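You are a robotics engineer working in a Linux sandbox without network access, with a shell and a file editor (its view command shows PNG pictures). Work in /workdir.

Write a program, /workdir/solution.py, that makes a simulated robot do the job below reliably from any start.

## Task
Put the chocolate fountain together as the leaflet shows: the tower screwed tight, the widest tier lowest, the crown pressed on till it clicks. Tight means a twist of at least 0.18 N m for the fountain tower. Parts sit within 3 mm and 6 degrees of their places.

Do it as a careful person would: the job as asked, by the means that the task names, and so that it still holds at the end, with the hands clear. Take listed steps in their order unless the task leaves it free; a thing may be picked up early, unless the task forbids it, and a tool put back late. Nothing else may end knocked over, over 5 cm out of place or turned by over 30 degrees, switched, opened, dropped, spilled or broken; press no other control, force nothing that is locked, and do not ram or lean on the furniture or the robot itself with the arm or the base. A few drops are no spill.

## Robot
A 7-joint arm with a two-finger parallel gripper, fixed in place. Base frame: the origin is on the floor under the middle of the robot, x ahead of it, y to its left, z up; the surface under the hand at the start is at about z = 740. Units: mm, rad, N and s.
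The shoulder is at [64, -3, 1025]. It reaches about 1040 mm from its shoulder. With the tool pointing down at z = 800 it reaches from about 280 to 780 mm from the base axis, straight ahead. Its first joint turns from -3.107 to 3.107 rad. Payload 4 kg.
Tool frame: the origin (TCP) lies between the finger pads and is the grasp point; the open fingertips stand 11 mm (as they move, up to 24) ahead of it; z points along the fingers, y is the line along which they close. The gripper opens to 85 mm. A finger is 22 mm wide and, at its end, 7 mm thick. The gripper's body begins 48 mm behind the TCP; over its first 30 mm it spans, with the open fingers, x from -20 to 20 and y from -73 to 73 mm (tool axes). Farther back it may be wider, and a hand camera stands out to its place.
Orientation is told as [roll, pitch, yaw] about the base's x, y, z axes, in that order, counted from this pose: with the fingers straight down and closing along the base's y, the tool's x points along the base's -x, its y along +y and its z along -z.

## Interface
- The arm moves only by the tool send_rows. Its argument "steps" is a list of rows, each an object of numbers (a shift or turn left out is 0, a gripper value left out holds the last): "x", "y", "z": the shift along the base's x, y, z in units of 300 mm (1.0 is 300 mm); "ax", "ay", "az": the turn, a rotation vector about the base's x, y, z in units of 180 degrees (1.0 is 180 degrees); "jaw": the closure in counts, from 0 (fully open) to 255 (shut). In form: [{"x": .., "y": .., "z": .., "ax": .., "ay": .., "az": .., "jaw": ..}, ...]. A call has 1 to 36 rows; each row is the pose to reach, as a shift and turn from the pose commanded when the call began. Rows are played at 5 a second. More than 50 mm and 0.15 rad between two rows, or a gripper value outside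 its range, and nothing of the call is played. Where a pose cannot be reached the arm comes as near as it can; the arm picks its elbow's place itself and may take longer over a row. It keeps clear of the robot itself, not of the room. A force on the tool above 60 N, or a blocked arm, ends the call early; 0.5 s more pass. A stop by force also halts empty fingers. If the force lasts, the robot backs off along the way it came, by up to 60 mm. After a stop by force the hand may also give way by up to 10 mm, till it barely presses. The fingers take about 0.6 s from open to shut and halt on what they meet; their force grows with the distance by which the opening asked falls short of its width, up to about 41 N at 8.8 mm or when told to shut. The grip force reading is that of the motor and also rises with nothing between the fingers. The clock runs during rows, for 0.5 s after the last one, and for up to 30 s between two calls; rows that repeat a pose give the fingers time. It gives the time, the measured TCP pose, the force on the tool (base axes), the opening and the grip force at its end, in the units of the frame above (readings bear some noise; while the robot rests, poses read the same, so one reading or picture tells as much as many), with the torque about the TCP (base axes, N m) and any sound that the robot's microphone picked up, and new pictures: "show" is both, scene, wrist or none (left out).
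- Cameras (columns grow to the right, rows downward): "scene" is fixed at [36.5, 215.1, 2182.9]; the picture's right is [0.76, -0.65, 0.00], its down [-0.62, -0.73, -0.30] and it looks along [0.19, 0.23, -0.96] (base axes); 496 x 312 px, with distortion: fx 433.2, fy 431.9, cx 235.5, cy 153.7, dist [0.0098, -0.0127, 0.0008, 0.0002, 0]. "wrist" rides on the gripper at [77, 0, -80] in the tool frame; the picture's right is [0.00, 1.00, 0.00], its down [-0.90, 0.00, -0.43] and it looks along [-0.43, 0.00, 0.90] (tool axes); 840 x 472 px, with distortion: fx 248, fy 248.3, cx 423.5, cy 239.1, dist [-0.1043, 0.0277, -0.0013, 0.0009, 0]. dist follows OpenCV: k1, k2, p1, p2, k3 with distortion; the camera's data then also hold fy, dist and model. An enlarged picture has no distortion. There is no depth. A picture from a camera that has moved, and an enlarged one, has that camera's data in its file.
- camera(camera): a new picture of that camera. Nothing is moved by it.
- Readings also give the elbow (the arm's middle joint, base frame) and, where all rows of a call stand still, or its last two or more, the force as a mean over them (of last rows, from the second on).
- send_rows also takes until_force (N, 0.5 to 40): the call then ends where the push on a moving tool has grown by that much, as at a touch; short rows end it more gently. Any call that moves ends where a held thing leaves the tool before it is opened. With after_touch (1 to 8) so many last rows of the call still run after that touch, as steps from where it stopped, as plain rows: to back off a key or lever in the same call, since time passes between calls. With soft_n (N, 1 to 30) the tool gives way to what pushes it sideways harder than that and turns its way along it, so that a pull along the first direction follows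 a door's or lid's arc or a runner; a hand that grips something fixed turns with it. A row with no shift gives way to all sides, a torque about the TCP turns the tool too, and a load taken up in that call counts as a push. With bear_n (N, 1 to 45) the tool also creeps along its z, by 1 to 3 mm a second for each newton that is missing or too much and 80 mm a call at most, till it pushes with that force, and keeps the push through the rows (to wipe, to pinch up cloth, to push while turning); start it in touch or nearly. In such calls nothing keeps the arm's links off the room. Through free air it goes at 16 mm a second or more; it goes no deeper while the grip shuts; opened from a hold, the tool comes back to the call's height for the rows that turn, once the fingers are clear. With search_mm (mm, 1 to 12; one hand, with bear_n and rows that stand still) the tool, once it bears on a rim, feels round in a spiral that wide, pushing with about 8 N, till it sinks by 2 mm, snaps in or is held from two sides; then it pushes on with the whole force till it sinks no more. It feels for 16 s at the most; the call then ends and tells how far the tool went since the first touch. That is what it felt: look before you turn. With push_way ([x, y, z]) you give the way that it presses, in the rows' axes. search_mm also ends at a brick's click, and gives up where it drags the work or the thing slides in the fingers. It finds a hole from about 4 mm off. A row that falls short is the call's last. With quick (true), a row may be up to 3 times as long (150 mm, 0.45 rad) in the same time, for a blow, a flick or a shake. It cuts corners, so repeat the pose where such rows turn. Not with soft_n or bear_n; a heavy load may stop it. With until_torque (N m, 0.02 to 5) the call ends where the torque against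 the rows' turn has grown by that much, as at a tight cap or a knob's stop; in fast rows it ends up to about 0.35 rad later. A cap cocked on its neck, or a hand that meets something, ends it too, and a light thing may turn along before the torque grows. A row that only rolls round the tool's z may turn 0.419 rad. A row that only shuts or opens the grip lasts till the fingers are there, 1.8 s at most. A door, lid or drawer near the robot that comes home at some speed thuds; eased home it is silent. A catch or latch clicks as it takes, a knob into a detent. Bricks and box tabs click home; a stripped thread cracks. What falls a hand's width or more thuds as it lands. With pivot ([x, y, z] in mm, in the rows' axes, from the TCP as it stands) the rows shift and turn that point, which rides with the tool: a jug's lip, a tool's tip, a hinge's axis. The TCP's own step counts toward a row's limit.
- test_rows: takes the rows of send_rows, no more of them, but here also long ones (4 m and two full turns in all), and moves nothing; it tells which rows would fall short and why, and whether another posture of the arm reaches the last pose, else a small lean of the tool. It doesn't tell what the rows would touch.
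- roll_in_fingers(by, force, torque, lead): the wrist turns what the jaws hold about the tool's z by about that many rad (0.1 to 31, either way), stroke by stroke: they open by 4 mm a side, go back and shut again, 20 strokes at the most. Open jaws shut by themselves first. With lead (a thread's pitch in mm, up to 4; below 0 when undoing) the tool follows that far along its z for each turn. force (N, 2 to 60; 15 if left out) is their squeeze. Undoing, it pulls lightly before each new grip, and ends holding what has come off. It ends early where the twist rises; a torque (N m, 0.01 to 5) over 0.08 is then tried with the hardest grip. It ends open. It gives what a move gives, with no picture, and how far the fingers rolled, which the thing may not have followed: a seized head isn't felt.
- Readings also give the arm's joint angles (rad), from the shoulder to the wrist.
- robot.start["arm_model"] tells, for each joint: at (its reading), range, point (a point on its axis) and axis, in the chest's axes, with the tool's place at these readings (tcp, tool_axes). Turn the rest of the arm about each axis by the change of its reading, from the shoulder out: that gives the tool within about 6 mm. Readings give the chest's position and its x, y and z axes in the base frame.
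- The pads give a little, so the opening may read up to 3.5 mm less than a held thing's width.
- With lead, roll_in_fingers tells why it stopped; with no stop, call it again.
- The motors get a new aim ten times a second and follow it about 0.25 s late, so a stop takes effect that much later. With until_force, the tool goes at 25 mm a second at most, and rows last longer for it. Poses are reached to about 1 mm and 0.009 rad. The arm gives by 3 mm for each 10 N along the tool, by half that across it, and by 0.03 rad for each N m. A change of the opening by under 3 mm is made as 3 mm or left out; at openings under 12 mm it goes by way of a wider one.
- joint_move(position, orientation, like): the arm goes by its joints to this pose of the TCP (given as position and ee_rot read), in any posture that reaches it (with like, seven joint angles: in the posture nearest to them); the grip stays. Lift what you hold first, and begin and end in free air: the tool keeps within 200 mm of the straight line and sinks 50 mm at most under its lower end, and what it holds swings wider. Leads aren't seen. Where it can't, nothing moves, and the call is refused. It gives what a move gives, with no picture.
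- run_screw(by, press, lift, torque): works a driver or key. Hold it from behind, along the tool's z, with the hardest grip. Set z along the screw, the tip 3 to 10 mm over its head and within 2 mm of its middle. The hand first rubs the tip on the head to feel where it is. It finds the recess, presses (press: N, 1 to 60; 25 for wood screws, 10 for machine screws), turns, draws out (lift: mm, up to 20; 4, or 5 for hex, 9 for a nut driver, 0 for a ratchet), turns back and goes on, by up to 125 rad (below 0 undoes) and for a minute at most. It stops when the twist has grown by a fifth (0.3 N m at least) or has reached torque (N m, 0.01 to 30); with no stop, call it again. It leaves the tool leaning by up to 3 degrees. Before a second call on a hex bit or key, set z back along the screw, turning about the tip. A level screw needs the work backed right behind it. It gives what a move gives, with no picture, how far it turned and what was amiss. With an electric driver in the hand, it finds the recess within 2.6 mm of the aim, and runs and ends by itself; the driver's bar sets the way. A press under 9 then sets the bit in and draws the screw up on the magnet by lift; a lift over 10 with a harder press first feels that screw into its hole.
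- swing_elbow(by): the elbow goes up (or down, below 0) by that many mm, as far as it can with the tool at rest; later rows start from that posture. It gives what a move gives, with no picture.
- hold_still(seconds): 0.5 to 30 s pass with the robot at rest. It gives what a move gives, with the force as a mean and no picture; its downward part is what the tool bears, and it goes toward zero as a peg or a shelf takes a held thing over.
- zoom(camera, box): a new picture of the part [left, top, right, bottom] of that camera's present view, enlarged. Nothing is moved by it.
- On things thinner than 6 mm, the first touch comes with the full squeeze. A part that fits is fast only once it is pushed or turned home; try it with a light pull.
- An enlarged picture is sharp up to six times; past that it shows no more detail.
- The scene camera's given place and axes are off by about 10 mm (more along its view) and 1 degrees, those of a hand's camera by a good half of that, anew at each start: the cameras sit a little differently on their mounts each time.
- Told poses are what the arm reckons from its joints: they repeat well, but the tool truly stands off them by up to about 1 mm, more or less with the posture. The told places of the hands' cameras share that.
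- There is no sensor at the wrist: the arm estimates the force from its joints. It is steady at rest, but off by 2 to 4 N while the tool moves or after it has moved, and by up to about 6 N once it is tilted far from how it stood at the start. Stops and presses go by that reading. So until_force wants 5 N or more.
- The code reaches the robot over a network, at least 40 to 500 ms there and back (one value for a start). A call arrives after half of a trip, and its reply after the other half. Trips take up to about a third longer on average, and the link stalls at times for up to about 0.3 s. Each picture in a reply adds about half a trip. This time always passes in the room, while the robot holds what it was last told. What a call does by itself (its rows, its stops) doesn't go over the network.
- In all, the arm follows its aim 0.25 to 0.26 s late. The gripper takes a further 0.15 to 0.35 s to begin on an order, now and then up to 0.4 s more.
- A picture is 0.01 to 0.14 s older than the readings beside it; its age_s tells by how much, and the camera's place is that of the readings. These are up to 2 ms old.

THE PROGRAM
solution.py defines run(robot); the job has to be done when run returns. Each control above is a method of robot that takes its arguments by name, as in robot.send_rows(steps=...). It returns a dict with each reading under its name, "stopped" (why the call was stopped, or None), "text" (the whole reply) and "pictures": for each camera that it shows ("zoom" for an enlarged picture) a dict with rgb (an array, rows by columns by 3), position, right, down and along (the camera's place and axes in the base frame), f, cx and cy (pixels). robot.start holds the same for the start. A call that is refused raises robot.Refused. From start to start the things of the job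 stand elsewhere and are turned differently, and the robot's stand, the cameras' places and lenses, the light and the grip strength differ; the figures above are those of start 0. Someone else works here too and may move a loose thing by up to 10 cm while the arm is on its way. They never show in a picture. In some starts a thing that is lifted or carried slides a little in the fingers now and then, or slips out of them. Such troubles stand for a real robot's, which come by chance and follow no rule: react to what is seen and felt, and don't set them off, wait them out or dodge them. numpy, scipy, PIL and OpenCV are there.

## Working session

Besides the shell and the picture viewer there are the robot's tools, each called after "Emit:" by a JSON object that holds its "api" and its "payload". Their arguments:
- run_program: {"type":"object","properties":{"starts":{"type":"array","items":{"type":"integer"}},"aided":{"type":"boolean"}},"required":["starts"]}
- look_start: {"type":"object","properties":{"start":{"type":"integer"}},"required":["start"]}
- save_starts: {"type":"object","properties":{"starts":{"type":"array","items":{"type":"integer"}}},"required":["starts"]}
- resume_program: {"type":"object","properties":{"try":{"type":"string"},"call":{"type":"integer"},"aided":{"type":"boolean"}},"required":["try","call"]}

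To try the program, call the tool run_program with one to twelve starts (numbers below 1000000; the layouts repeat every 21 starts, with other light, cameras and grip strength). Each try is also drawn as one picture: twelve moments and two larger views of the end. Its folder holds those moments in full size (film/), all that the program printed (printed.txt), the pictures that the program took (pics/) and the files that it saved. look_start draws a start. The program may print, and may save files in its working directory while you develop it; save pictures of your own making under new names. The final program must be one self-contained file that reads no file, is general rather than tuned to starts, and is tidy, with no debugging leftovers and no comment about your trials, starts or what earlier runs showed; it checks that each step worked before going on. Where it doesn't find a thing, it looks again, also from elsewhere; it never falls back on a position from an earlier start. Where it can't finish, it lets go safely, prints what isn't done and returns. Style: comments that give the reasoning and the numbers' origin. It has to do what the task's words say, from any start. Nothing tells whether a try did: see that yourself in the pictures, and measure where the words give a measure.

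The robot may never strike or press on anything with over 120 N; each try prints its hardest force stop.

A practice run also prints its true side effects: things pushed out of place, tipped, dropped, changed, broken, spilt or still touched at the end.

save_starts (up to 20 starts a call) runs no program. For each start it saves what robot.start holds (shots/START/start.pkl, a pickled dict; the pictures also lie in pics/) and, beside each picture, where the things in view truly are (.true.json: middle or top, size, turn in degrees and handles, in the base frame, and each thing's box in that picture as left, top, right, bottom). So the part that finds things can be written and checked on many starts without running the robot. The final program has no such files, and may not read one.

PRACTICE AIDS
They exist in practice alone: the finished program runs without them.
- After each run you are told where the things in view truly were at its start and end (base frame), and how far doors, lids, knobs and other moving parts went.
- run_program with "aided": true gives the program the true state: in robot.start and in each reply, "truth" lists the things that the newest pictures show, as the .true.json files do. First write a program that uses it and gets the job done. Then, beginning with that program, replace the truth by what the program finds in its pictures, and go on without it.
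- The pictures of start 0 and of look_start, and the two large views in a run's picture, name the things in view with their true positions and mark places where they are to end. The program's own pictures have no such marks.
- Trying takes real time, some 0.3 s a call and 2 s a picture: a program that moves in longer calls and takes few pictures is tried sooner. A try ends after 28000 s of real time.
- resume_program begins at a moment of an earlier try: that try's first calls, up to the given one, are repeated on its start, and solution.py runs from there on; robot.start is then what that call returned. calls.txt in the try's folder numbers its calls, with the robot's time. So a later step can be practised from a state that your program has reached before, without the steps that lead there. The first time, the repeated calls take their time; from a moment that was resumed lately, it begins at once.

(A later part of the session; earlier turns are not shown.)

```bash
cd /workdir && cat src/10_shapes.py src/20_vision.py
```

```text
"""Puts the chocolate fountain together in the leaflet's order.

Every part is a body of revolution, so one model does for all of them: its cross-section.
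The wrist camera finds a part by fitting that model to the edges in enlarged pictures, and a
planner picks a grip and a way that keep the hand clear of all else.  Each part is looked at
just before it is gripped, measured again in the fingers, and checked in its seat.
Units are mm, rad and N; places are in the base frame unless a name says otherwise.
"""
import itertools
from collections import namedtuple

import cv2
import numpy as np
from scipy.ndimage import maximum_filter, minimum_filter
from scipy.optimize import least_squares
from scipy.sparse.csgraph import dijkstra
from scipy.spatial.transform import Rotation

UP = np.array([0.0, 0.0, 1.0])
TABLE_Z = 740.0                     # told with the task
BOARD_Z = TABLE_Z + 12.0            # the parts are laid out on a board 800 x 340 x 12
BOARD_HALF = np.array([400.0, 170.0])
TABLE_HALF = np.array([458.0, 270.0])       # about the table's size, as deep as parts may have rolled
WALL_GAP = 15.0                             # a wall may rise beyond the table's end; felt at 18 mm
STAND_OFF = 60.0                            # a part is looked at from this far before it is gripped


class Trouble(Exception):
    """A step went wrong in a way that a fresh look and another try may mend."""


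class NoWay(Trouble):
    """There is no safe way to a pose; the arm is still in free air."""


class Moved(Trouble):
    """A part is seen a little off its place, and its grip has to be planned anew."""


def unit(v):
    v = np.asarray(v, float)
    return v / np.maximum(np.linalg.norm(v, axis=-1, keepdims=True), 1e-12)


def turn(rotvec):
    return Rotation.from_rotvec(rotvec).as_matrix()


def angle(a, b):
    return float(np.arccos(np.clip(np.dot(a, b), -1, 1)))


def heading(azimuth):
    return np.stack([np.cos(azimuth), np.sin(azimuth), np.zeros_like(azimuth)], -1)


def turn_onto(a, b):
    """The least turn that takes direction a to direction b."""
    n = np.cross(a, b)
    return turn(angle(a, b) * (unit(n) if np.linalg.norm(n) > 1e-9 else across(a)[0]))


def across(axis):
    """Two unit vectors square to the axis and to each other."""
    e = unit(np.cross(axis, [1.0, 0, 0] if abs(axis[0]) < 0.9 else [0, 1.0, 0]))
    return e, np.cross(axis, e)


# ------------------------------------------------------------------------------- the parts

NEAR = 110        # distances to a part are told up to here: the wrist's radius and a margin
WALL = 100


class Shape:
    """A body of revolution.  section: its (radius, height) corners, outside upward;
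    rims: the corners that show as sharp circles; walls: the sides that show an outline; marks: the
    edges (a rim, or WALL + a wall) that tell it from its like, or one of its ends from the other."""

    def __init__(self, name, colour, section, rims, walls, marks=()):
        self.name, self.colour, self.marks = name, colour, marks or rims[:1]
        self.section = np.array(section, float)
        self.rims, self.walls = rims, walls
        self.radius, self.height = self.section.max(0)
        self.size = np.hypot(self.radius, self.height / 2)
        # Signed distance to the section on a 1 mm grid, for clearances.
        r, z = np.meshgrid(np.arange(0, self.radius + NEAR + 1), np.arange(-NEAR, self.height + NEAR + 1), indexing='ij')
        p = np.stack([r, z], -1)[:, :, None]
        a, d = self.section, np.roll(self.section, -1, 0) - self.section
        t = np.clip(((p - a) * d).sum(-1) / (d * d).sum(-1), 0, 1)
        gaps = np.linalg.norm(p - a - t[..., None] * d, axis=-1)
        gaps[..., (a[:, 0] == 0) & (d[:, 0] == 0)] = np.inf       # the axis is no surface
        s = (p[..., 1] + 1e-3 - a[:, 1]) / np.where(d[:, 1] == 0, 1e-9, d[:, 1])
        inside = ((s > 0) & (s <= 1) & (a[:, 0] + s * d[:, 0] > p[..., 0] + 1e-3)).sum(-1) % 2
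        self.field = (gaps.min(-1) * (1 - 2 * inside)).astype(np.float32)


def tier_shape(name, radius, height):
    """A domed skirt under a collar; the bore and the collar are alike on all tiers."""
    neck = height - 14.5
    return Shape(name, 'grey',
                 [(radius, 0), (0.55 * radius + 11, 0.62 * neck), (22.2, neck), (22.2, height), (18.7, height),
                  (17.5, height - 1.3), (17.5, height - 17.3), (21, height - 18), (radius - 2.5, 0)],
                 rims=[0, 2, 3, 5, 6], walls=[2])


# The sections were measured in enlarged pictures of the parts, to about 0.3 mm.
MOTOR = Shape('motor', 'red',
              [(77.5, 0), (77.7, 16), (67.8, 77.8), (60, 82), (12, 85), (12, 105), (10, 108.3), (0, 108.3), (0, 0)],
              rims=[1, 2, 5, 6], walls=[1, 4])
BOWL = Shape('bowl', 'grey', [(66, 0), (92, 42), (89.5, 42), (63.4, 4.2), (12.4, 4), (12.5, 0)],
             rims=[1, 3, 4, 5], walls=[0])
RING = Shape('sealing ring', 'blue', [(24, 0), (24, 6), (14, 6), (12.5, 4.8), (12.5, 1.2), (14, 0)],
             rims=[1, 0, 3, 4], walls=[])
TOWER = Shape('tower', 'grey',
              [(23.1, 0), (21.1, 40), (17, 40), (17, 190), (15.55, 193), (13.85, 193), (13.85, 0)],
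              rims=[0, 1, 2, 4, 5, 6], walls=[0, 2], marks=[0, 1, WALL])
AUGER = Shape('auger', 'grey',
              [(5, 0), (11, 8), (11, 160), (5, 163), (7, 168), (7, 201), (6, 202), (0, 202), (0, 0)],
              rims=[5], walls=[1, 4], marks=[5, WALL + 4])
SLEEVE = Shape('spacer sleeve', 'dark', [(21, 0), (21, 22), (17.5, 22), (17.5, 0)],
               rims=[0, 1, 2, 3], walls=[0], marks=[1, WALL])
CROWN = Shape('crown', 'red',
              [(21.4, 0), (21.4, 12), (29, 28), (26, 28), (13.5, 12.2), (16.8, 12), (16.8, 1.3), (18, 0)],
              rims=[2, 0, 3, 4, 6], walls=[0, 1])
TIERS = [tier_shape('widest tier', 68, 36), tier_shape('wide tier', 57, 34),
         tier_shape('narrow tier', 46, 32), tier_shape('narrowest tier', 35, 30)]
# What is built onto the board: a cup for the auger, a peg, and a stand for the ring.
HOLDER = Shape('holder', None, [(22, 0), (22, 40), (12.5, 40), (12.5, 0)], rims=[0, 1, 2], walls=[0])
PEG = Shape('peg', None, [(11, 0), (11, 30), (0, 30), (0, 0)], rims=[0, 1], walls=[0])
STAND = Shape('stand', None, [(18, 0), (18, 8), (11, 8), (11, 14), (0, 14), (0, 0)], rims=[3], walls=[])
FIXTURES = {HOLDER: (234, 115), PEG: (149, 114), STAND: (-136, 120)}      # in the board's own frame


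class Body(namedtuple('Body', 'shape foot axis')):
    """A shape at a place: foot is the middle of its lower end, axis points to its upper end."""

    def at(self, height):
        return self.foot + height * self.axis

    @property
    def middle(self):
        return self.at(self.shape.height / 2)

    @property
    def top(self):
        return self.at(self.shape.height)

    def moved(self, p, R):
        """From the tool's frame to the base frame, with the tool at (p, R)."""
        return Body(self.shape, p + R @ self.foot, R @ self.axis)

    def seen_from(self, p, R):
        """From the base frame to the frame of a tool at (p, R)."""
        return Body(self.shape, (self.foot - p) @ R, self.axis @ R)

    def lowest(self):
        r, z = self.shape.section.T
        return self.foot[2] + (z * self.axis[2] - r * np.hypot(*self.axis[:2])).min()

    def distance(self, points):
        """Signed distance from the points to the surface, told up to NEAR."""
        d = points - self.foot
        z = d @ self.axis
        r = np.sqrt(np.maximum((d * d).sum(-1) - z * z, 0))
        field = self.shape.field
        return field[np.minimum(r + 0.5, len(field) - 1).astype(int),
                     np.clip(z + NEAR + 0.5, 0, field.shape[1] - 1).astype(int)]

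    def skin(self, spacing=9.0):
        """Points that cover the surface."""
        e, f = across(self.axis)
        points = []
        for a, b in zip(self.shape.section, np.roll(self.shape.section, -1, 0)):
            for r, z in np.linspace(a, b, int(np.linalg.norm(b - a) / spacing) + 1, endpoint=False):
                t = np.linspace(0, 2 * np.pi, int(2 * np.pi * r / spacing) + 1, endpoint=False)
                points.append(self.at(z) + r * (np.outer(np.cos(t), e) + np.outer(np.sin(t), f)))
        return np.vstack(points)

    def hides(self, points, eye):
        """Which points have this body between them and the eye: rays against its cones."""
        o, d = points - self.foot, unit(eye - points)
        oz, dz = (o @ self.axis)[:, None], (d @ self.axis)[:, None]
        r0, z0 = self.shape.section.T
        dr, dh = (np.roll(self.shape.section, -1, 0) - self.shape.section).T
        dh = np.where(dh == 0, 1e-3, dh)
        m, n = r0 + dr / dh * (oz - z0), dr / dh * dz
        a = 1 - dz * dz - n * n
        b = (o * d).sum(1)[:, None] - oz * dz - m * n
        disc = b * b - a * ((o * o).sum(1)[:, None] - oz * oz - m * m)
        hit = np.zeros(a.shape, bool)
        for sign in (-1, 1):
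            t = (sign * np.sqrt(np.maximum(disc, 0)) - b) / np.where(np.abs(a) < 1e-12, 1e-12, a)
            part = (oz + t * dz - z0) / dh
            hit |= (disc > 1e-6) & (t > 1.0) & (part >= 0) & (part <= 1)
        return hit.any(1)

    def outline(self, eye, count=48):
        """The edges that face the eye: points, their tangents and which edge each is on."""
        section, d = self.shape.section, eye - self.foot
        eye_z = d @ self.axis
        eye_r = np.linalg.norm(d - eye_z * self.axis)
        e = unit(d - eye_z * self.axis) if eye_r > 1e-6 else across(self.axis)[0]
        f = np.cross(self.axis, e)
        spacing = 2 * np.pi * max(self.shape.radius, self.shape.height / 4) / count
        points, tangents, lifts, labels = [], [], [], []
        for i in self.shape.rims:
            r, z = section[i]
            t = np.linspace(0, 2 * np.pi, max(int(2 * np.pi * r / spacing), count // 2), endpoint=False)
            out = np.outer(np.cos(t), e) + np.outer(np.sin(t), f)
            points.append(self.at(z) + r * out)
            tangents.append(np.cross(self.axis, out))
            lifts.append(0 * out)
            labels += [i] * len(t)
        for i in self.shape.walls:
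            (r0, z0), (r1, z1) = section[i], section[i + 1]
            cos = (r0 + (r1 - r0) / (z1 - z0) * (eye_z - z0)) / max(eye_r, 1e-6)
            if abs(cos) > 0.97:
                continue
            n = max(int((z1 - z0) / spacing), 3)
            s = (np.arange(n)[:, None] + 0.5) / n
            for sign in (-1, 1):
                out = cos * e + sign * np.sqrt(1 - cos * cos) * f
                a, b = self.at(z0) + r0 * out, self.at(z1) + r1 * out
                points.append(a + s * (b - a))
                tangents.append(np.tile(unit(b - a), (n, 1)))
                lifts.append(np.tile(0.05 * out, (n, 1)))      # lest a wall hide its own outline
                labels += [WALL + i] * n
        points, tangents, lifts = np.vstack(points), np.vstack(tangents), np.vstack(lifts)
        seen = ~self.hides(points + lifts, eye)
        return points[seen], tangents[seen], np.array(labels)[seen]


# -------------------------------------------------------------------------------- the hand

CAMERA_AT = np.array([77.0, 0.0, -80.0])                       # told with the task
CAMERA_AXES = unit([[0, 1, 0], [-0.902, 0, -0.432], [-0.432, 0, 0.902]])   # right, down, along


def tip_ahead(gap):
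    """The fingertips swing on 57 mm links: 11 mm ahead of the TCP when open, 24 when shut."""
    return 11 + 0.93 * (np.sqrt(57.2 ** 2 - (gap / 2 - 4.9) ** 2) - 43.1)


def finger_boxes(gap):
    """(low, high) corners in the tool frame of what the wrist camera sees of the hand."""
    tip, y = tip_ahead(gap), gap / 2
    boxes = [([-20, -42, -100], [20, 42, -54])]
    for x, y0, y1, z0, z1 in ((11, y + 0.5, y + 7, tip - 38, tip - 0.5), (11, y + 0.5, y + 12, tip - 45, tip - 6),
                              (19, y + 2, y + 14, tip - 56, tip - 43), (19, 8 + y / 2, y + 14, tip - 90, tip - 56),
                              (13, y + 8, y + 33, tip - 62, tip - 40), (13, y + 20, y + 44, tip - 95, tip - 54)):
        boxes += [([-x, y0, z0], [x, y1, z1]), ([-x, -y1, z0], [x, -y0, z1])]
    return np.array(boxes, float)


# ------------------------------------------------------------------- pictures and fitting

class View:
    """An enlarged picture (these have no distortion).  For the wrist camera it also holds the
    tool's pose and the error of the camera's mount: a shift and a turn in the tool's axes."""

    def __init__(self, picture, tool=None, gap=85.0, mount=None):
        self.rgb, self.tool, self.gap = picture['rgb'], tool, gap
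        self.told_eye = np.array(picture['position'], float)
        self.told_axes = Rotation.from_matrix([picture[k] for k in ('right', 'down', 'along')]).as_matrix()
        self.f, self.centre = picture['f'], np.array([picture['cx'], picture['cy']])
        self.mount = np.zeros(6) if mount is None else mount
        # Logarithms make an edge count alike in light and in shade.
        self.log = cv2.GaussianBlur(np.log(self.rgb.astype(np.float32) + 24), (0, 0), 1.0)
        self.edge_cache = {}
        self.held = None       # a part in the fingers, which hides others
        self.berth = 1.5       # mm round the fingers that count as hidden too

    @classmethod
    def planned(cls, p, R, gap, mount=None):
        """A blank view, at a third of the size, that tells what the camera would see from a pose."""
        right, down, along = CAMERA_AXES @ R.T
        return cls(dict(rgb=np.zeros((148, 280, 3)), position=p + R @ CAMERA_AT, right=right, down=down, along=along,
                        f=83.0, cx=140.0, cy=74.0), (p, R), gap, mount)

    @property
    def eye(self):
        return self.told_eye if self.tool is None else self.told_eye + self.tool[1] @ self.mount[:3]

    @property
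    def axes(self):
        return self.told_axes if self.tool is None else self.told_axes @ turn(self.tool[1] @ self.mount[3:]).T

    def pixel(self, points):
        c = (points - self.eye) @ self.axes.T
        return self.centre + self.f * c[..., :2] / np.maximum(c[..., 2:], 1.0)

    def ray(self, pixel):
        xy = (np.asarray(pixel, float) - self.centre) / self.f
        return unit(np.concatenate([xy, np.ones_like(xy[..., :1])], -1) @ self.axes)

    def on_level(self, pixel, z):
        ray = self.ray(pixel)
        return self.eye + ray * (z - self.eye[2]) / np.minimum(ray[..., 2:], -0.05)

    def scale(self, point):
        """Pixels per mm at that point."""
        return self.f / max((point - self.eye) @ self.axes[2], 30.0)

    def shows(self, points, border=4):
        """Which points are inside the picture and not behind the fingers."""
        uv = self.pixel(points)
        seen = ((uv > border) & (uv < np.array(self.rgb.shape[1::-1]) - 1 - border)).all(-1)
        seen &= (points - self.eye) @ self.axes[2] > 20
        if self.tool is not None:
            p, R = self.tool
            eye, d = (self.eye - p) @ R, (points - self.eye) @ R
            boxes = finger_boxes(self.gap) + np.array([[-self.berth], [self.berth]])
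            t = (boxes - eye)[None] / np.where(np.abs(d) < 1e-9, 1e-9, d)[:, None, None]
            near, far = t.min(2).max(-1), t.max(2).min(-1)
            seen &= ~((near < far) & (near < 1) & (far > 0)).any(1)
        return seen

    def edges_of(self, body, others=(), count=48):
        """The body's edges in this picture: points, pixels, normals and edge labels."""
        points, tangents, labels = body.outline(self.eye, count)
        seen = self.shows(points)
        for other in [*others, self.held]:
            if other is not None and seen.any():
                seen[seen] = ~other.hides(points[seen], self.eye)
        points, tangents = points[seen], tangents[seen]
        uv = self.pixel(points)
        t = unit(self.pixel(points + 0.1 * tangents) - uv)
        return points, uv, t[:, ::-1] * [-1, 1], labels[seen]

    def find_steps(self, uv, normals, reach):
        """Offset and strength of the best colour step along each normal, within reach pixels."""
        s = np.arange(-reach - 1, reach + 2)
        line = uv[:, None] + normals[:, None] * s[:, None]
        aside = normals[:, None, ::-1] * [-1, 1]
        colour = sum(cv2.remap(self.log, (line + k * aside).astype(np.float32), None, cv2.INTER_LINEAR,
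                               borderMode=cv2.BORDER_REPLICATE) for k in (-2, 0, 2)) / 3
        step = np.linalg.norm(colour[:, 2:] - colour[:, :-2], axis=2)
        a, b, c = step[:, :-2], step[:, 1:-1], step[:, 2:]
        merit = np.sqrt(b) * ((b >= a) & (b >= c)) * np.exp(-0.5 * (s[2:-2] / (0.6 * reach)) ** 2)
        i, j = np.arange(len(uv)), merit.argmax(1)
        a, b, c = a[i, j], b[i, j], c[i, j]
        offset = s[2:-2][j] + np.clip(0.5 * (a - c) / np.minimum(a - 2 * b + c, -1e-6), -1, 1)
        return offset, np.where(merit[i, j] > 0, b, 0)

    def edge_maps(self, shrink):
        """For eight directions: how much more the colour changes across than along."""
        if shrink not in self.edge_cache:
            small = cv2.resize(self.log, None, fx=1 / shrink, fy=1 / shrink, interpolation=cv2.INTER_AREA)
            gx, gy = cv2.Sobel(small, -1, 1, 0) / 4, cv2.Sobel(small, -1, 0, 1) / 4
            rise = [np.linalg.norm(gx * np.cos(t) + gy * np.sin(t), axis=2) for t in np.arange(8) * np.pi / 8]
            maps = [np.maximum(rise[k] - rise[(k + 4) % 8], 0) for k in range(8)]
            self.edge_cache[shrink] = np.array([cv2.GaussianBlur(m / (m + 0.15), (0, 0), 0.7) for m in maps],
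                                               np.float32)
        return self.edge_cache[shrink]


def direction_bins(normals):
    return np.round(np.arctan2(normals[..., 1], normals[..., 0]) * 8 / np.pi).astype(int) % 8


def slide(body, view, reach, others=(), level=True):
    """Shifts the body by up to reach mm to where its edges match the picture best; it keeps its
    height if level, else its distance.  Gives the match (0..1) and the shifted body."""
    scale = view.scale(body.middle)
    shrink = int(np.clip(round(scale * max(0.8, body.shape.size / 70)), 1, 8))
    maps = view.edge_maps(shrink)
    _, uv, normals, _ = view.edges_of(body, others)
    if len(uv) < 12:
        return 0.0, body
    n = int(reach * scale / shrink) + 1
    total = np.zeros((2 * n + 1, 2 * n + 1), np.float32)
    for (x, y), k in zip(np.round((uv + 0.5) / shrink - 0.5).astype(int), direction_bins(normals)):
        x0, y0 = max(x - n, 0), max(y - n, 0)
        patch = maps[k, y0:y + n + 1, x0:x + n + 1]
        total[y0 - y + n:y0 - y + n + patch.shape[0], x0 - x + n:x0 - x + n + patch.shape[1]] += patch
    y, x = np.unravel_index(total.argmax(), total.shape)
    pixel = view.pixel(body.middle) + shrink * np.array([x - n, y - n])
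    middle = (view.on_level(pixel, body.middle[2]) if level
              else view.eye + view.ray(pixel) * np.linalg.norm(body.middle - view.eye))
    return float(total.max()) / len(uv), body._replace(foot=body.foot + middle - body.middle)


POSE_JITTER, AIM_JITTER = 0.4, 0.002     # mm and rad; poses are told to about 1 mm at worst


class Fit(namedtuple('Fit', 'body match marks shown weight')):
    """match: the share of the edges in view that was found; marks: that of the marks alone; shown: the
    share of the outline that the best view shows; weight: the inverse covariance of place and lean."""

    @property
    def merit(self):
        """How sure it is that this very part is there: a few edges, or those that it shares with
        its like, may match by chance."""
        return min(self.match, (self.match + 2 * self.marks) / 3) * min(2 * self.shown, 1)


def fit(start, views, others=(), slack=(30.0, 30.0, 30.0), lean=0.5, axes=np.eye(3), guess=None):
    """Draws the body's edges onto those in the views by Gauss-Newton steps.  It may leave its
    place by about slack (mm, along the columns of axes) and its axis by about lean (rad)."""
    body = guess or start
    prior = np.zeros((6, 6))
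    prior[:3, :3] = axes @ np.diag(1 / np.square(slack)) @ axes.T
    prior[3:, 3:] = axes @ np.diag(np.ones(3) / np.square(lean)) @ axes.T
    jitter = [np.zeros(2) for _ in views]      # pixels: the arm's told pose is a little off in each view
    for within in (3.0, 3.0, 1.8, 1.8, 1.2, 1.0, 0.8, 0.8, 0.8):      # mm
        weight, pull, found, follow = np.zeros((6, 6)), np.zeros(6), {}, {}
        for k, view in enumerate(views):
            points, uv, normals, labels = view.edges_of(body, others, 72)
            if len(uv) < 8:
                continue
            scale = view.scale(body.middle)
            pixels = max(int(within * scale), 2) + 1
            offset, strength = view.find_steps(uv + jitter[k], normals, pixels)
            c = (points - view.eye) @ view.axes.T
            grad = view.f / c[:, 2:] * np.c_[normals, -(normals * c[:, :2]).sum(1) / c[:, 2]] @ view.axes
            J = np.c_[grad, np.cross(points - body.middle, grad)]
            # An edge point is good to about a pixel, and neighbours share their errors.
            w = 0.3 * strength / (strength + 0.1) / (1 + (offset / (0.3 * pixels)) ** 2) / max(1, scale / 4) ** 2
            weight += J.T @ (J * w[:, None])
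            pull += J.T @ (w * offset)
            if len(views) > 1:
                stiff = 1 / ((POSE_JITTER * scale) ** 2 + (AIM_JITTER * view.f) ** 2)
                mixed = J.T @ (normals * w[:, None])
                give = np.linalg.inv(normals.T @ (normals * w[:, None]) + stiff * np.eye(2))
                own = normals.T @ (w * offset) - stiff * jitter[k]
                weight -= mixed @ give @ mixed.T
                pull -= mixed @ give @ own
                follow[k] = give @ own, give @ mixed.T
            tolerance = max(1.0, 0.4 * scale)
            found[view] = np.clip(strength / 0.06 - 0.3, 0, 1) * np.exp(-0.5 * (offset / tolerance) ** 2), labels
        if not found:
            return Fit(start, 0.0, 0.0, 0.0, weight)
        drift = np.r_[body.middle - start.middle, np.cross(start.axis, body.axis)]
        spin = np.r_[0, 0, 0, body.axis]                        # turning about the axis shows nothing
        step = np.linalg.solve(weight + prior + 1e9 * np.outer(spin, spin), pull - prior @ drift)
        for k, (own, shared) in follow.items():
            jitter[k] += own - shared @ step
        axis = turn(step[3:]) @ body.axis
        body = Body(body.shape, body.middle + step[:3] - axis * body.shape.height / 2, axis)
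    view = max(found, key=lambda v: len(found[v][0]))
    shown = len(found[view][0]) / len(body.outline(view.eye, 72)[0])
    found, labels = np.hstack(list(found.values()))
    marks = np.isin(labels, body.shape.marks)
    return Fit(body, found.mean(), found[marks].mean() if marks.sum() > 3 else found.mean(), shown, weight)


def best_fit(start, views, others, slack, lean, axes=np.eye(3), tries=16):
    """Gleams on steel and edges that run side by side can catch a fit; so it is begun from several
    poses, drawn round the expected one and round the best so far."""
    draw = np.random.default_rng(0).standard_normal

    def merit(seen):
        drift = np.r_[(seen.body.middle - start.middle) @ axes / slack, np.cross(start.axis, seen.body.axis) @ axes / lean]
        return seen.match - 0.01 * drift @ drift

    best = fit(start, views, others, slack, lean, axes)
    for k in range(tries):
        if best.match > 0.9:
            break
        base, spread = (best.body, 0.5) if k % 2 else (start, min(k / 4, 1))
        axis = turn(spread * axes @ (draw(3) * lean)) @ base.axis
        guess = Body(base.shape, base.middle + spread * axes @ (draw(3) * slack) - axis * base.shape.height / 2, axis)
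        guess = slide(guess, views[k // 2 % len(views)], 2 * max(slack), others, level=False)[1]
        best = max(best, fit(start, views, others, slack, lean, axes, guess), key=merit)
    return best


def calibrate(motor, views):
    """Finds the error of the wrist camera's mount from views of the motor out of several
    directions: with the right mount they all put it at one place on the board.  Sets the mount,
    which the views share, and gives the motor and by how much the views still disagree."""
    mount, misfit = views[0].mount, np.inf
    for reach in (25, 8, 2):
        sightings = []
        for view in views:
            tries = [slide(motor._replace(foot=motor.foot + d * view.axes[2]), view, reach, level=False)
                     for d in np.linspace(-reach, reach, 9)]
            seen = fit(max(tries, key=lambda t: t[0])[1], [view], lean=0.01)
            if seen.match > 0.5:
                spread = np.linalg.inv(seen.weight[:3, :3] + 1e-3 * np.eye(3)) + 0.3 ** 2 * np.eye(3)
                sightings.append((view, view.axes @ (seen.body.middle - view.eye),
                                  np.linalg.cholesky(np.linalg.inv(view.axes @ spread @ view.axes.T)).T))
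        if len(sightings) < (2 if reach > 2 else 4):
            return motor, np.inf

        def errors(x):
            mount[:] = x[:6]
            middle = np.r_[x[6:], motor.middle[2]]
            return np.concatenate([w @ (view.axes @ (middle - view.eye) - c) for view, c, w in sightings]
                                  + [x[:3] / 8, x[3:6] / 0.012])       # the told errors of the mount

        x = least_squares(errors, np.r_[mount, motor.foot[:2]], x_scale=[1, 1, 1, .003, .003, .003, 1, 1]).x
        misfit = np.abs(errors(x)[:-6]).max()
        motor = motor._replace(foot=np.r_[x[6:], motor.foot[2]])
    return motor, misfit
```

```bash
cd /workdir && cat src/70_job.py
```

```text
# --------------------------------------------------------------------------------- the job

# height: of the part's foot over the motor's; guide: what it is threaded onto or into;
# tilts: the grips that leave room for the hand there (degrees between fingers and axis).
Step = namedtuple('Step', 'shape height guide tilts')
TOWER_FOOT, THREAD, PITCH = 94.5, 9.5, 3.0      # screwed home, the tower stands on the ring
ABOVE, BESIDE = (0, 15, -15, 30, -30, 45, 60), (60, 68, 76)
ANY_TILT = ABOVE + (-45, 75, 90)
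STEPS = [Step(BOWL, 85.0, MOTOR, None), Step(RING, 88.5, MOTOR, ABOVE),
         Step(TOWER, TOWER_FOOT + THREAD, MOTOR, (60, 75, 90, 45, 105, 0)),
         Step(AUGER, 108.0, TOWER, (0, 15, -15, -30, 75, 90))]      # between these, the camera would look along it
for k, tier in enumerate(TIERS):     # a collar and a sleeve take up 40 mm of the tower between them
    if k:
        STEPS.append(Step(SLEEVE, TOWER_FOOT + 18 + 40 * k, TOWER, BESIDE))
    STEPS.append(Step(tier, TOWER_FOOT + 58 + 40 * k - tier.height, TOWER, BESIDE + ((45, 30, 15, 0) if k == 3 else ())))
STEPS.append(Step(CROWN, TOWER_FOOT + 181, TOWER, ABOVE))
TURNING_GRIP = Grip(Body(TOWER, UP * (TOWER.height - 12), -UP), 33.6, 0)      # from above, along the tower

TOUCH = 7.0       # N; the force reading is off by up to 4 N while the arm moves
TIGHT = 0.3       # N m; well over the 0.18 asked for, and under the 0.45 at which the motor turns along
SEATED = 3.5      # mm; a part that has caught on something stands higher than this
TRIES = 12        # for one part, before the job is given up


class Job:
    def __init__(self, robot):
        self.arm = Arm(robot)
        self.planner = Planner(self.arm)
        self.scout = Scout(self.planner)
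        self.steps = list(STEPS)
        self.sure = False           # whether the planner's picture of the table can be trusted
        self.grip = None            # how the present part lies in the fingers
        self.way_out = None         # the free pose from which the hand went in among things
        # A picture that shows nothing usable may upset the sums; that is a setback like any other.
        self.mishaps = Trouble, robot.Refused, ValueError, IndexError, cv2.error

    def seat(self, step):
        """Where the part is to sit, and from how far above that it is lowered."""
        motor = self.planner.built[0]
        seat = Body(step.shape, motor.at(step.height), UP)
        return seat, max(body.top[2] for body in self.planner.built) + 22 - seat.foot[2]

    # ---- picking up

    def free_spots(self, shape, old=None):
        """The few places on the board, away from the part's old one, where it would have the most room, each
        with the height to lower it from.  The auger stands only in its cup; long parts may also lie."""
        planner, board, spots, axes = self.planner, self.planner.bench.board, [], [UP]
        if shape is AUGER:
            spots, axes = [(Body(AUGER, board.point(*FIXTURES[HOLDER]), UP), HOLDER.height + 20)], []
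        if shape.height > 100:          # the tower's wide foot props it up
            axes += [unit(side * board.axes[0] - 0.032 * UP * (shape is TOWER)) for side in (1, -1)]
        places = board.point(*np.meshgrid(np.arange(-300, 301, 30), np.arange(-120, 121, 30))).reshape(-1, 3)
        places = places if old is None else places[np.linalg.norm((places - old.middle)[:, :2], axis=1) > 80]
        out = np.linalg.norm((places - self.arm.shoulder)[:, :2], axis=1)
        for axis in axes:
            spine = places + np.linspace(-0.5, 0.5, 5)[:, None, None] * shape.height * axis
            room = np.min([np.linalg.norm((spine - body.at(h))[..., :2], axis=-1) - body.shape.radius
                           for body in planner.things(old) for h in np.linspace(0, body.shape.height, 5)], (0, 1))
            free = np.minimum(room, -board.beyond(spine).max((0, 2))) > shape.radius + 10
            # The arm is freest some 600 mm from its shoulder.
            merit = np.where(free, np.minimum(room, shape.radius + 70) - 0.1 * np.abs(out - 600), -np.inf)
            for _ in range(3):
                if np.isfinite(merit.max()):
                    spots.append((planner.bench.rest(shape, places[merit.argmax()], axis), 50.0))
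                    merit[np.linalg.norm(places - places[merit.argmax()], axis=1) < 100] = -np.inf
        return spots

    def fetch(self, step):
        """Picks up the part with a grip that also serves at its seat.  Where there is none, the part
        is moved to a free spot instead; and if it is hemmed in, one of its neighbours is."""
        planner, shape = self.planner, step.shape
        bodies = planner.perched or [body for body in planner.loose if body.shape is shape]
        if not bodies:
            raise Trouble('the %s is not to be seen' % shape.name)
        if planner.perched and shape is TOWER:
            self.unscrew(bodies[0])
            return self.lift(30)
        if self.pick_up(bodies, step.tilts, [self.seat(step)]):
            return
        gaps = [min(body.distance(other.skin()).min() for body in bodies) for other in planner.loose]
        neighbours = [planner.loose[i] for i in np.argsort(gaps) if gaps[i] < 45 and planner.loose[i].shape is not shape]
        for mover in bodies + neighbours:
            if self.pick_up([mover], ANY_TILT):
                return self.set_down(mover)
        self.scout.misses += bodies
        raise Trouble('there is no room to grip the %s' % shape.name)

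    def pick_up(self, bodies, tilts, seats=None):
        """Lifts the handiest of the like bodies, with a grip that serves at one of the seats or else
        at a free spot.  Tells whether there was such a grip."""
        planner, shape, choices = self.planner, bodies[0].shape, []
        grips = list(wall_grips() if shape is BOWL else round_grips(shape, tilts))
        for body in bodies:
            cost, choice = planner.choose_grip(body, grips, seats or self.free_spots(shape, body))
            choices.append((cost + 5 * repeats(body, self.scout.misses), choice, body))
        cost, choice, body = min(choices, key=lambda c: c[0])
        if choice is None:
            return False
        log('grip', shape.name, bool(seats), cost, 'tilt', np.degrees(np.arctan2(choice[0].held.axis[0], -choice[0].held.axis[2])), choice[0].held.foot, 'open', choice[1])  # DEV
        # High enough to come out of the auger's cup, or off the stack if it has caught there.
        height = 60 if shape.height > 100 else 35
        if any(body is other for other in planner.perched):
            height = max(other.top[2] for other in planner.built) + 22 - body.foot[2]
        self.take(body, *choice)
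        self.lift(max(height, 25))
        return True

    def take(self, body, grip, opening, plan):
        """Looks at the part twice on the way in, and shuts the fingers on it."""
        arm, planner, misses, first = self.arm, self.planner, self.scout.misses, body
        # True parts match by 0.65 and more from so close, false finds by less than 0.5.
        least = 0.5 if repeats(body, misses) else 0.56
        misses.append(body)
        arm.set_gap(opening)
        planner.go(plan)
        views, others = [], planner.things(body)
        for distance in (22, 0):
            views.append(arm.look(body.skin(), 14))
            seen = best_fit(body, views, others, slack=(4, 4, 2), lean=0.05)
            log('  seen', show(seen.body), 'moved', seen.body.middle - body.middle, seen.match, seen.marks, seen.shown)  # DEV
            dbg('take', views[-1:], [seen.body], others)  # DEV
            if seen.match < least:
                raise Trouble('the %s is no longer where it was' % body.shape.name)
            planner.replace(body, seen.body)
            body = seen.body
            R = turn_onto(first.axis, body.axis) @ plan.R
            p = body.foot - R @ grip.held.foot
            if distance:
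                if (np.linalg.norm(p - plan.p + STAND_OFF * way_in(plan.R)) > 3
                        and planner.plan_pick(body, grip, opening, poses=(p[None], R[None])).cost == np.inf):
                    misses.pop()
                    raise Moved('the %s has moved' % body.shape.name)
                self.way_out = arm.p, arm.R
            if not self.feel_toward(p + distance * way_in(R), R, 10 if distance else 3, 3):
                planner.bumps.append((p, R))
                misses.pop()
                raise Trouble('the fingers met something on their way to the %s' % body.shape.name)
        arm.set_gap(grip.shut)
        log('  gap', arm.gap, arm.reply['grip_force'], arm.reply['wrist_force'])  # DEV
        self.grip = grip._replace(held=body.seen_from(arm.p, arm.R))
        planner.replace(body)
        self.check_held()
        misses.pop()

    def feel_toward(self, p, R, stride, within):
        """Goes toward the pose till something is felt, and tells whether it came that near.  The
        force estimate jumps where a joint changes its direction, so a touch counts if it is felt twice."""
        arm, last = self.arm, np.inf
        while True:
            stopped = arm.line(p, R, stride=stride, until_force=TOUCH)
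            left = np.linalg.norm(arm.p - p)
            if stopped: log('  touch', arm.reply['stopped'][:40], arm.p - p, arm.reply['wrist_force'], arm.reply['torque'])  # DEV
            if not stopped or left < within:
                return True
            if left > last - 2 or 'force' not in arm.reply['stopped']:
                return False
            last, stride = left, min(stride, 2)

    def lift(self, height):
        """Lifts the part and looks how it hangs.  If that is askew, it is put back for a new grip."""
        arm, planner, low = self.arm, self.planner, self.arm.p
        self.pull_up(low + planner.plan_lift(height, self.grip.held))
        log('  lifted', self.arm.p - self.way_out[0] + STAND_OFF * way_in(self.arm.R))  # DEV
        try:
            self.measure_held(0.45)
        except Trouble:
            if self.holds():
                planner.bumps.append((low, arm.R))
                self.feel_toward(low, arm.R, 3, 0)
                self.give_up_grip()
            raise
        self.way_out = None

    def pull_up(self, p):
        """A part that sticks would take the motor along, or whatever holds it; so it is let go instead."""
        arm, low = self.arm, self.arm.p
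        if not self.feel_toward(p, arm.R, 5, 3) and self.holds():
            arm.line(low, stride=3, until_force=TOUCH)
            raise Trouble('the %s sticks fast' % self.give_up_grip().name)

    def give_up_grip(self):
        """Opens the fingers, and gives the part's shape.  Till it is found again, the part is taken to
        be in its seat if it was over the stack, and else to stand right below."""
        arm, planner = self.arm, self.planner
        left, seat = self.grip.held.moved(arm.p, arm.R), self.seat(self.steps[0])[0]
        if left.shape is seat.shape and np.hypot(*(left.foot - seat.foot)[:2]) < 30:
            planner.perched = [seat]
        else:
            planner.lost.append(planner.bench.rest(left.shape, left.middle, left.axis))
        arm.set_gap(min(max(self.grip.width, arm.gap) + 14, 85))
        self.grip = None
        return left.shape

    def holds(self):
        """The pads give, so the opening reads up to 3.5 mm short."""
        grip, arm = self.grip, self.arm
        return grip is not None and not arm.slipped and max(grip.width - 6, grip.shut + 0.8, 1.5) < arm.gap < grip.width + 4

    def check_held(self):
        if not self.holds():
            raise Trouble('the %s is not in the fingers' % self.grip.held.shape.name)

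    def measure_held(self, least=0.3):
        """The part settles, and may slide or swivel between the pads, but it stays midway between
        them.  Gives how far its foot has strayed since it was last measured."""
        arm, built = self.arm, self.planner.built
        self.check_held()
        view = arm.look(self.grip.held.moved(arm.p, arm.R).skin(), 12)
        body = self.grip.held.moved(arm.p, arm.R)
        seen = best_fit(body, [view], built, slack=(3, 2, 3), lean=(0.03, 0.08, 0.03), axes=arm.R)
        if seen.match < 0.6:
            # The pads act as a hinge, and the part may have slid out along them as well.
            pads = arm.p + (tip_ahead(arm.gap) - 8) * arm.R[:, 2]
            swung = [body.seen_from(pads, np.eye(3)).moved(pads, turn(a * arm.R[:, 1])) for a in np.arange(-0.9, 0.91, 0.06)]
            swung = max((slide(other, view, 15, built, level=False) for other in swung), key=lambda t: t[0])[1]
            swung = swung._replace(foot=swung.foot + arm.R[:, 1] * ((body.middle - swung.middle) @ arm.R[:, 1]))
            wider = max((best_fit(start, [view], built, slack=(9, 2, 9), lean=(0.05, lean, 0.05), axes=arm.R, tries=24)
                         for start, lean in ((body, 0.3), (swung, 0.1))), key=lambda f: f.match)
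            log('  wider', seen.match, wider.match)  # DEV
            seen = wider if wider.match > seen.match + 0.08 else seen
        # What the picture doesn't tell would drift from look to look; so a new place has to match better.
        still = fit(body, [view], built, slack=(0.01,) * 3, lean=1e-4)
        seen = still if still.match > seen.match - 0.02 else seen
        held = seen.body.seen_from(arm.p, arm.R)
        log('  held', held.foot - self.grip.held.foot, np.degrees(np.cross(self.grip.held.axis, held.axis)), 'y', held.middle[1], held.axis[1], seen.match, seen.marks)  # DEV
        dbg('held', [view], [seen.body], self.planner.built)  # DEV
        if seen.match < least:
            raise Trouble('the %s lies askew in the fingers' % body.shape.name)
        self.grip = self.grip._replace(held=held)
        return np.linalg.norm(seen.body.foot - body.foot)

    # ---- putting on

    def pose_for(self, seat):
        """The pose nearest to the present one at which the held part would sit there."""
        R = turn_onto(self.arm.R @ self.grip.held.axis, seat.axis) @ self.arm.R
        return seat.foot - R @ self.grip.held.foot, R

    def carry_to(self, seats, shorts=(3,), least=0.3):
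        """Takes the part to rise mm over the handiest of the seats (body, rise), and gives that one.
        shorts: how far above its seat the hand may meet something, the lesser preferred."""
        planner = self.planner
        if not seats:
            raise NoWay('there is no free place on the board')
        for _ in range(3):
            plans = [(planner.plan_place(*seat, self.grip, self.arm.q, short), seat, short) for seat in seats for short in shorts]
            plan, seat, _ = min(plans, key=lambda p: p[0].cost + p[2])
            planner.go(plan, self.grip.held)
            if self.measure_held(least) < 5:
                break
        return seat

    def lower(self, p, R, height):
        """Down to the pose and on till something is felt; slowly where the part meets its guide
        and its seat, as a stop takes a quarter of a second."""
        for above, stride, within in ((max(height - 38, 14), 2, 0), (14, 5, 0), (-6, 1.5, 6 + SEATED)):
            if self.arm.p[2] - p[2] > above + 2 and not self.feel_toward(p + above * UP, R, stride, within):
                break
        log('  down', (self.arm.reply['stopped'] or 'NO TOUCH')[:30], self.arm.p - p)  # DEV

    def let_go(self):
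        """Opens and draws back; gives the part as it was left."""
        arm = self.arm
        body = self.grip.held.moved(arm.p, arm.R)
        arm.set_gap(min(self.grip.width + 14, 85))
        arm.line(arm.p - 45 * arm.R[:, 2], stride=12)
        self.grip = self.way_out = None
        return body

    def set_down(self, old=None):
        """Stands the held part on a free spot of the board, even if it is not well seen in the fingers."""
        spot, rise = self.carry_to(self.free_spots(self.grip.held.shape, old), shorts=(3, 15), least=0)
        p, R = self.pose_for(spot)
        self.way_out = p + rise * UP, R
        self.lower(p, R, rise)
        self.check_held()
        body = self.let_go()
        self.planner.loose.append(self.planner.bench.rest(body.shape, body.middle, spot.axis))

    def sight_guide(self, step):
        """Measures where the stud or the tower stands, and comes back."""
        arm, planner = self.arm, self.planner
        guide = next(body for body in planner.built if body.shape is step.guide)
        rest = [body for body in planner.built if body is not guide]
        home = Plan(0, arm.p, arm.R, arm.q)
        views = self.scout.sight(guide, rest, self.grip.held)
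        seen = best_fit(guide, views, rest, slack=(3, 3, 1.5), lean=0.005)
        log('  guide', seen.body.top - guide.top, seen.match, seen.marks)  # DEV
        dbg('guide', views, [seen.body], rest)  # DEV
        if seen.match < 0.35:
            raise Trouble('the motor is no longer where it was')
        planner.shift_stack(seen.body.top - guide.top)
        planner.go(home, self.grip.held)

    def put_on(self, step):
        """Threads the held part onto its guide.  It is let go only once it is felt to touch at its
        seat's height; if it catches higher up, it is lifted, measured anew and then felt in."""
        arm = self.arm
        self.carry_to([self.seat(step)])
        self.sight_guide(step)
        seat, rise = self.seat(step)
        # The fingertips stand out below the ring; once it is well on the stud, it slides the rest by itself.
        play = 9.5 if step.shape is RING else SEATED
        arm.heard = ''
        for attempt in range(3):
            self.measure_held()
            p, R = self.pose_for(seat)
            self.way_out = p + rise * UP, R
            arm.line(p + (rise - 8) * UP, R, stride=4)
            truth(self, step.shape)  # DEV
            self.lower(p, R, rise)
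            if attempt and arm.p[2] - p[2] > play and self.holds():
                arm.rows([(arm.p, arm.R)] * 5, bear_n=9, search_mm=4, push_way=[0, 0, -1])
                log('  search', arm.reply['stopped'], arm.p - p)  # DEV
                self.lower(np.r_[arm.p[:2], p[2]], arm.R, arm.p[2] - p[2])
            self.check_held()
            if step.shape is not AUGER:         # which the tower hides by now
                self.measure_held()
            off = self.grip.held.moved(arm.p, arm.R).foot - seat.foot
            log('  part off', off, 'tilt', np.degrees(angle(arm.R @ self.grip.held.axis, UP)))  # DEV
            if -SEATED - 1 < off[2] < play and np.hypot(*off[:2]) < 5:
                if step.shape is CROWN:
                    self.press_home()
                self.planner.perched = [self.let_go()]
                return
            truth(self, step.shape)  # DEV
            self.pull_up(self.way_out[0] * UP + arm.p * (1 - UP))
        raise Trouble('the %s does not go down to its seat' % step.shape.name)

    def press_home(self):
        """Each further mm adds 3 N.  The crown clicks under 10 N, and slides in the fingers from 25."""
        arm = self.arm
        for _ in range(7):
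            if 'snap' in arm.heard or 'click' in arm.heard:
                return
            arm.rows([(arm.p - 1.2 * UP, arm.R)] * 3)
            log('  press', arm.reply['wrist_force'], arm.heard)  # DEV
        raise Trouble('the crown does not click')

    def screw_home(self, tower):
        """The tower stands on its thread's start; it is taken anew from above and turned till it is tight."""
        arm, tight = self.arm, False
        self.take(tower, TURNING_GRIP, 60, self.planner.plan_pick(tower, TURNING_GRIP, 60))
        for _ in range(5):          # the thread takes some 20 rad
            arm.note(arm.robot.roll_in_fingers(by=10, force=25, torque=TIGHT, lead=PITCH))
            log('  rolled', arm.reply['fingers rolled'], arm.reply['stopped'], arm.p)  # DEV
            tight = 'torque' in (arm.reply['stopped'] or '')
            if tight:
                break
        self.planner.perched = [self.let_go()]
        if not tight:
            raise Trouble('the tower does not get tight')

    def unscrew(self, tower):
        """A tower that has jammed on its thread is turned back till it comes off in the fingers."""
        arm = self.arm
        self.take(tower, TURNING_GRIP, 60, self.planner.plan_pick(tower, TURNING_GRIP, 60))
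        for _ in range(4):
            arm.note(arm.robot.roll_in_fingers(by=-10, force=25, torque=0.42, lead=-PITCH))
            log('  unrolled', arm.reply['fingers rolled'], arm.reply['stopped'], arm.p, arm.gap)  # DEV
            if self.holds():
                return arm.set_gap(0)
        self.planner.perched = [self.let_go()]
        raise Trouble('the tower does not come off its thread')

    def find_on_stack(self, step, views, least):
        """Looks for the part on the stack's axis, at its seat or caught higher up, and notes it as perched."""
        planner, (seat, rise) = self.planner, self.seat(step)
        seen = best_fit(seat, views, planner.built, slack=(1.5, 1.5, 5), lean=0.03, tries=8)
        if seen.match < least:
            fits = [fit(seat._replace(foot=seat.foot + h * UP), views, planner.built, (3, 3, 3), 0.08)
                    for h in np.arange(-THREAD, rise - 15, 4)]
            if step.shape is RING:          # it may hang cocked on the stud
                fits.append(best_fit(max(fits, key=lambda f: f.merit).body, views, planner.built, (3, 3, 5), 0.25))
            # The collars and the tower's own rims match a sleeve at many heights, so this asks for more.
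            seen, least = max(fits, key=lambda f: f.merit), 0.72 if step.shape is SLEEVE else 0.55
        log('  on stack', seen.body.foot - seat.foot, np.degrees(angle(seen.body.axis, UP)), seen.match, seen.marks, seen.shown)  # DEV
        dbg('check', views, [seen.body], planner.built)  # DEV
        truth(self, step.shape)  # DEV
        if seen.match >= least:
            planner.perched = [seen.body]
        return seen.match >= least

    def confirm(self, step):
        """Ticks off the perched part if it sits as it should, and tells so; the tower is screwed home first."""
        planner, seat = self.planner, self.seat(step)[0]
        if step.shape is TOWER and planner.perched[0].foot[2] < seat.foot[2] + SEATED:
            self.screw_home(planner.perched[0])
            seat = seat._replace(foot=seat.foot - THREAD * UP)
            if not self.find_on_stack(step._replace(height=TOWER_FOOT), self.scout.sight(seat, planner.built), 0.5):
                raise Trouble('the tower is not to be seen on the motor')
            # The motor may have slid a little under the twist, and the tower shows where to.
            tower = planner.perched[0]
            planner.shift_stack(tower.foot - seat.foot)
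            planner.perched, seat = [tower], seat._replace(foot=np.r_[tower.foot[:2], seat.foot[2]])
        part = planner.perched[0]
        off = part.foot - seat.foot
        if (max(abs(off[2]), np.hypot(*off[:2])) < SEATED and angle(part.axis, UP) < 0.12
                and (step.shape is not CROWN or 'snap' in self.arm.heard)):
            planner.perched = []
            planner.built.append(seat)
            self.steps.pop(0)
        return not planner.perched

    # ---- the whole

    def advance(self, step):
        if self.grip is None:
            self.fetch(step)
        elif self.grip.held.shape is not step.shape:
            self.set_down()
        if self.grip is None:
            return
        self.put_on(step)
        # It is looked at from where the hand is and, if that leaves doubt, from two sides.
        seat = self.seat(step)[0]
        if not (self.find_on_stack(step, [self.arm.look(seat.skin(), 14)], 0.45) and self.confirm(step)
                or self.find_on_stack(step, self.scout.sight(seat, self.planner.built), 0.6) and self.confirm(step)):
            raise Trouble('the %s is not seen to sit right' % step.shape.name)

    def back_off(self):
        """Out from among things by the way that the hand came, with the fingers open unless they hold."""
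        if self.grip is not None and not self.holds():
            self.give_up_grip()
        pose, self.way_out = self.way_out, None
        if pose is not None:
            self.arm.line(*pose, stride=6, until_force=20)

    def take_stock(self, tries):
        """At the start and after a setback nothing is taken for granted: the stack and the parts
        are looked for, from further places and with less doubt while any is missing."""
        planner, scout, step = self.planner, self.scout, self.steps[0]
        if not planner.built:
            scout.get_bearings()
        if self.grip is not None:
            scout.find_stack(scout.sweep(SURVEY_ROUNDS[0], self.grip.held))
            if tries > 2:
                self.set_down()
            return
        self.arm.set_gap(85)
        views, wanted = [], [later.shape for later in self.steps]
        for places, least in zip(SURVEY_ROUNDS, (0.45, 0.42, 0.37)):
            views += scout.sweep(places)
            missing = scout.find_parts(views, wanted, least)
            if places is SURVEY_ROUNDS[0]:
                if (step.shape in missing and tries > 1
                        and self.find_on_stack(step, scout.sight(self.seat(step)[0], planner.built), 0.72)):
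                    missing.remove(step.shape)
                    wanted.remove(step.shape)
                else:
                    planner.perched = []
            if not missing:
                break
        if planner.perched:
            self.confirm(step)

    def run(self):
        tries = 0
        while self.steps and tries < TRIES:
            step, left, tries = self.steps[0], len(self.steps), tries + 1
            try:
                if not self.sure:
                    checkpoint(self, step.shape.name)  # DEV
                    self.back_off()
                    self.take_stock(tries)
                    self.sure = True
                if len(self.steps) == left:
                    checkpoint(self, step.shape.name)  # DEV
                    self.advance(step)
            except self.mishaps as trouble:
                print('Setback: %s.' % trouble)
                if not isinstance(trouble, Trouble): import traceback; print('Could not', traceback.format_exc())  # DEV
                truth(self, None)  # DEV
                self.sure = self.sure and isinstance(trouble, Moved)
            tries = tries if len(self.steps) == left else 0
        self.finish()

    def finish(self):
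        """Leaves nothing in the fingers and the hand clear, and tells what is not done."""
        for _ in range(3):
            try:
                self.back_off()
                if self.planner.surveyed:
                    self.scout.sweep(SURVEY_ROUNDS[0][:1], self.grip and self.grip.held)
                if self.grip is None:
                    break
                self.set_down()
            except self.mishaps as trouble:
                print('Could not draw back: %s.' % trouble)
        checkpoint(self, 'end')  # DEV
        print('Not done: ' + ', '.join(step.shape.name for step in self.steps) if self.steps else 'The fountain is together.')


def run(robot):
    Job(robot).run()
```

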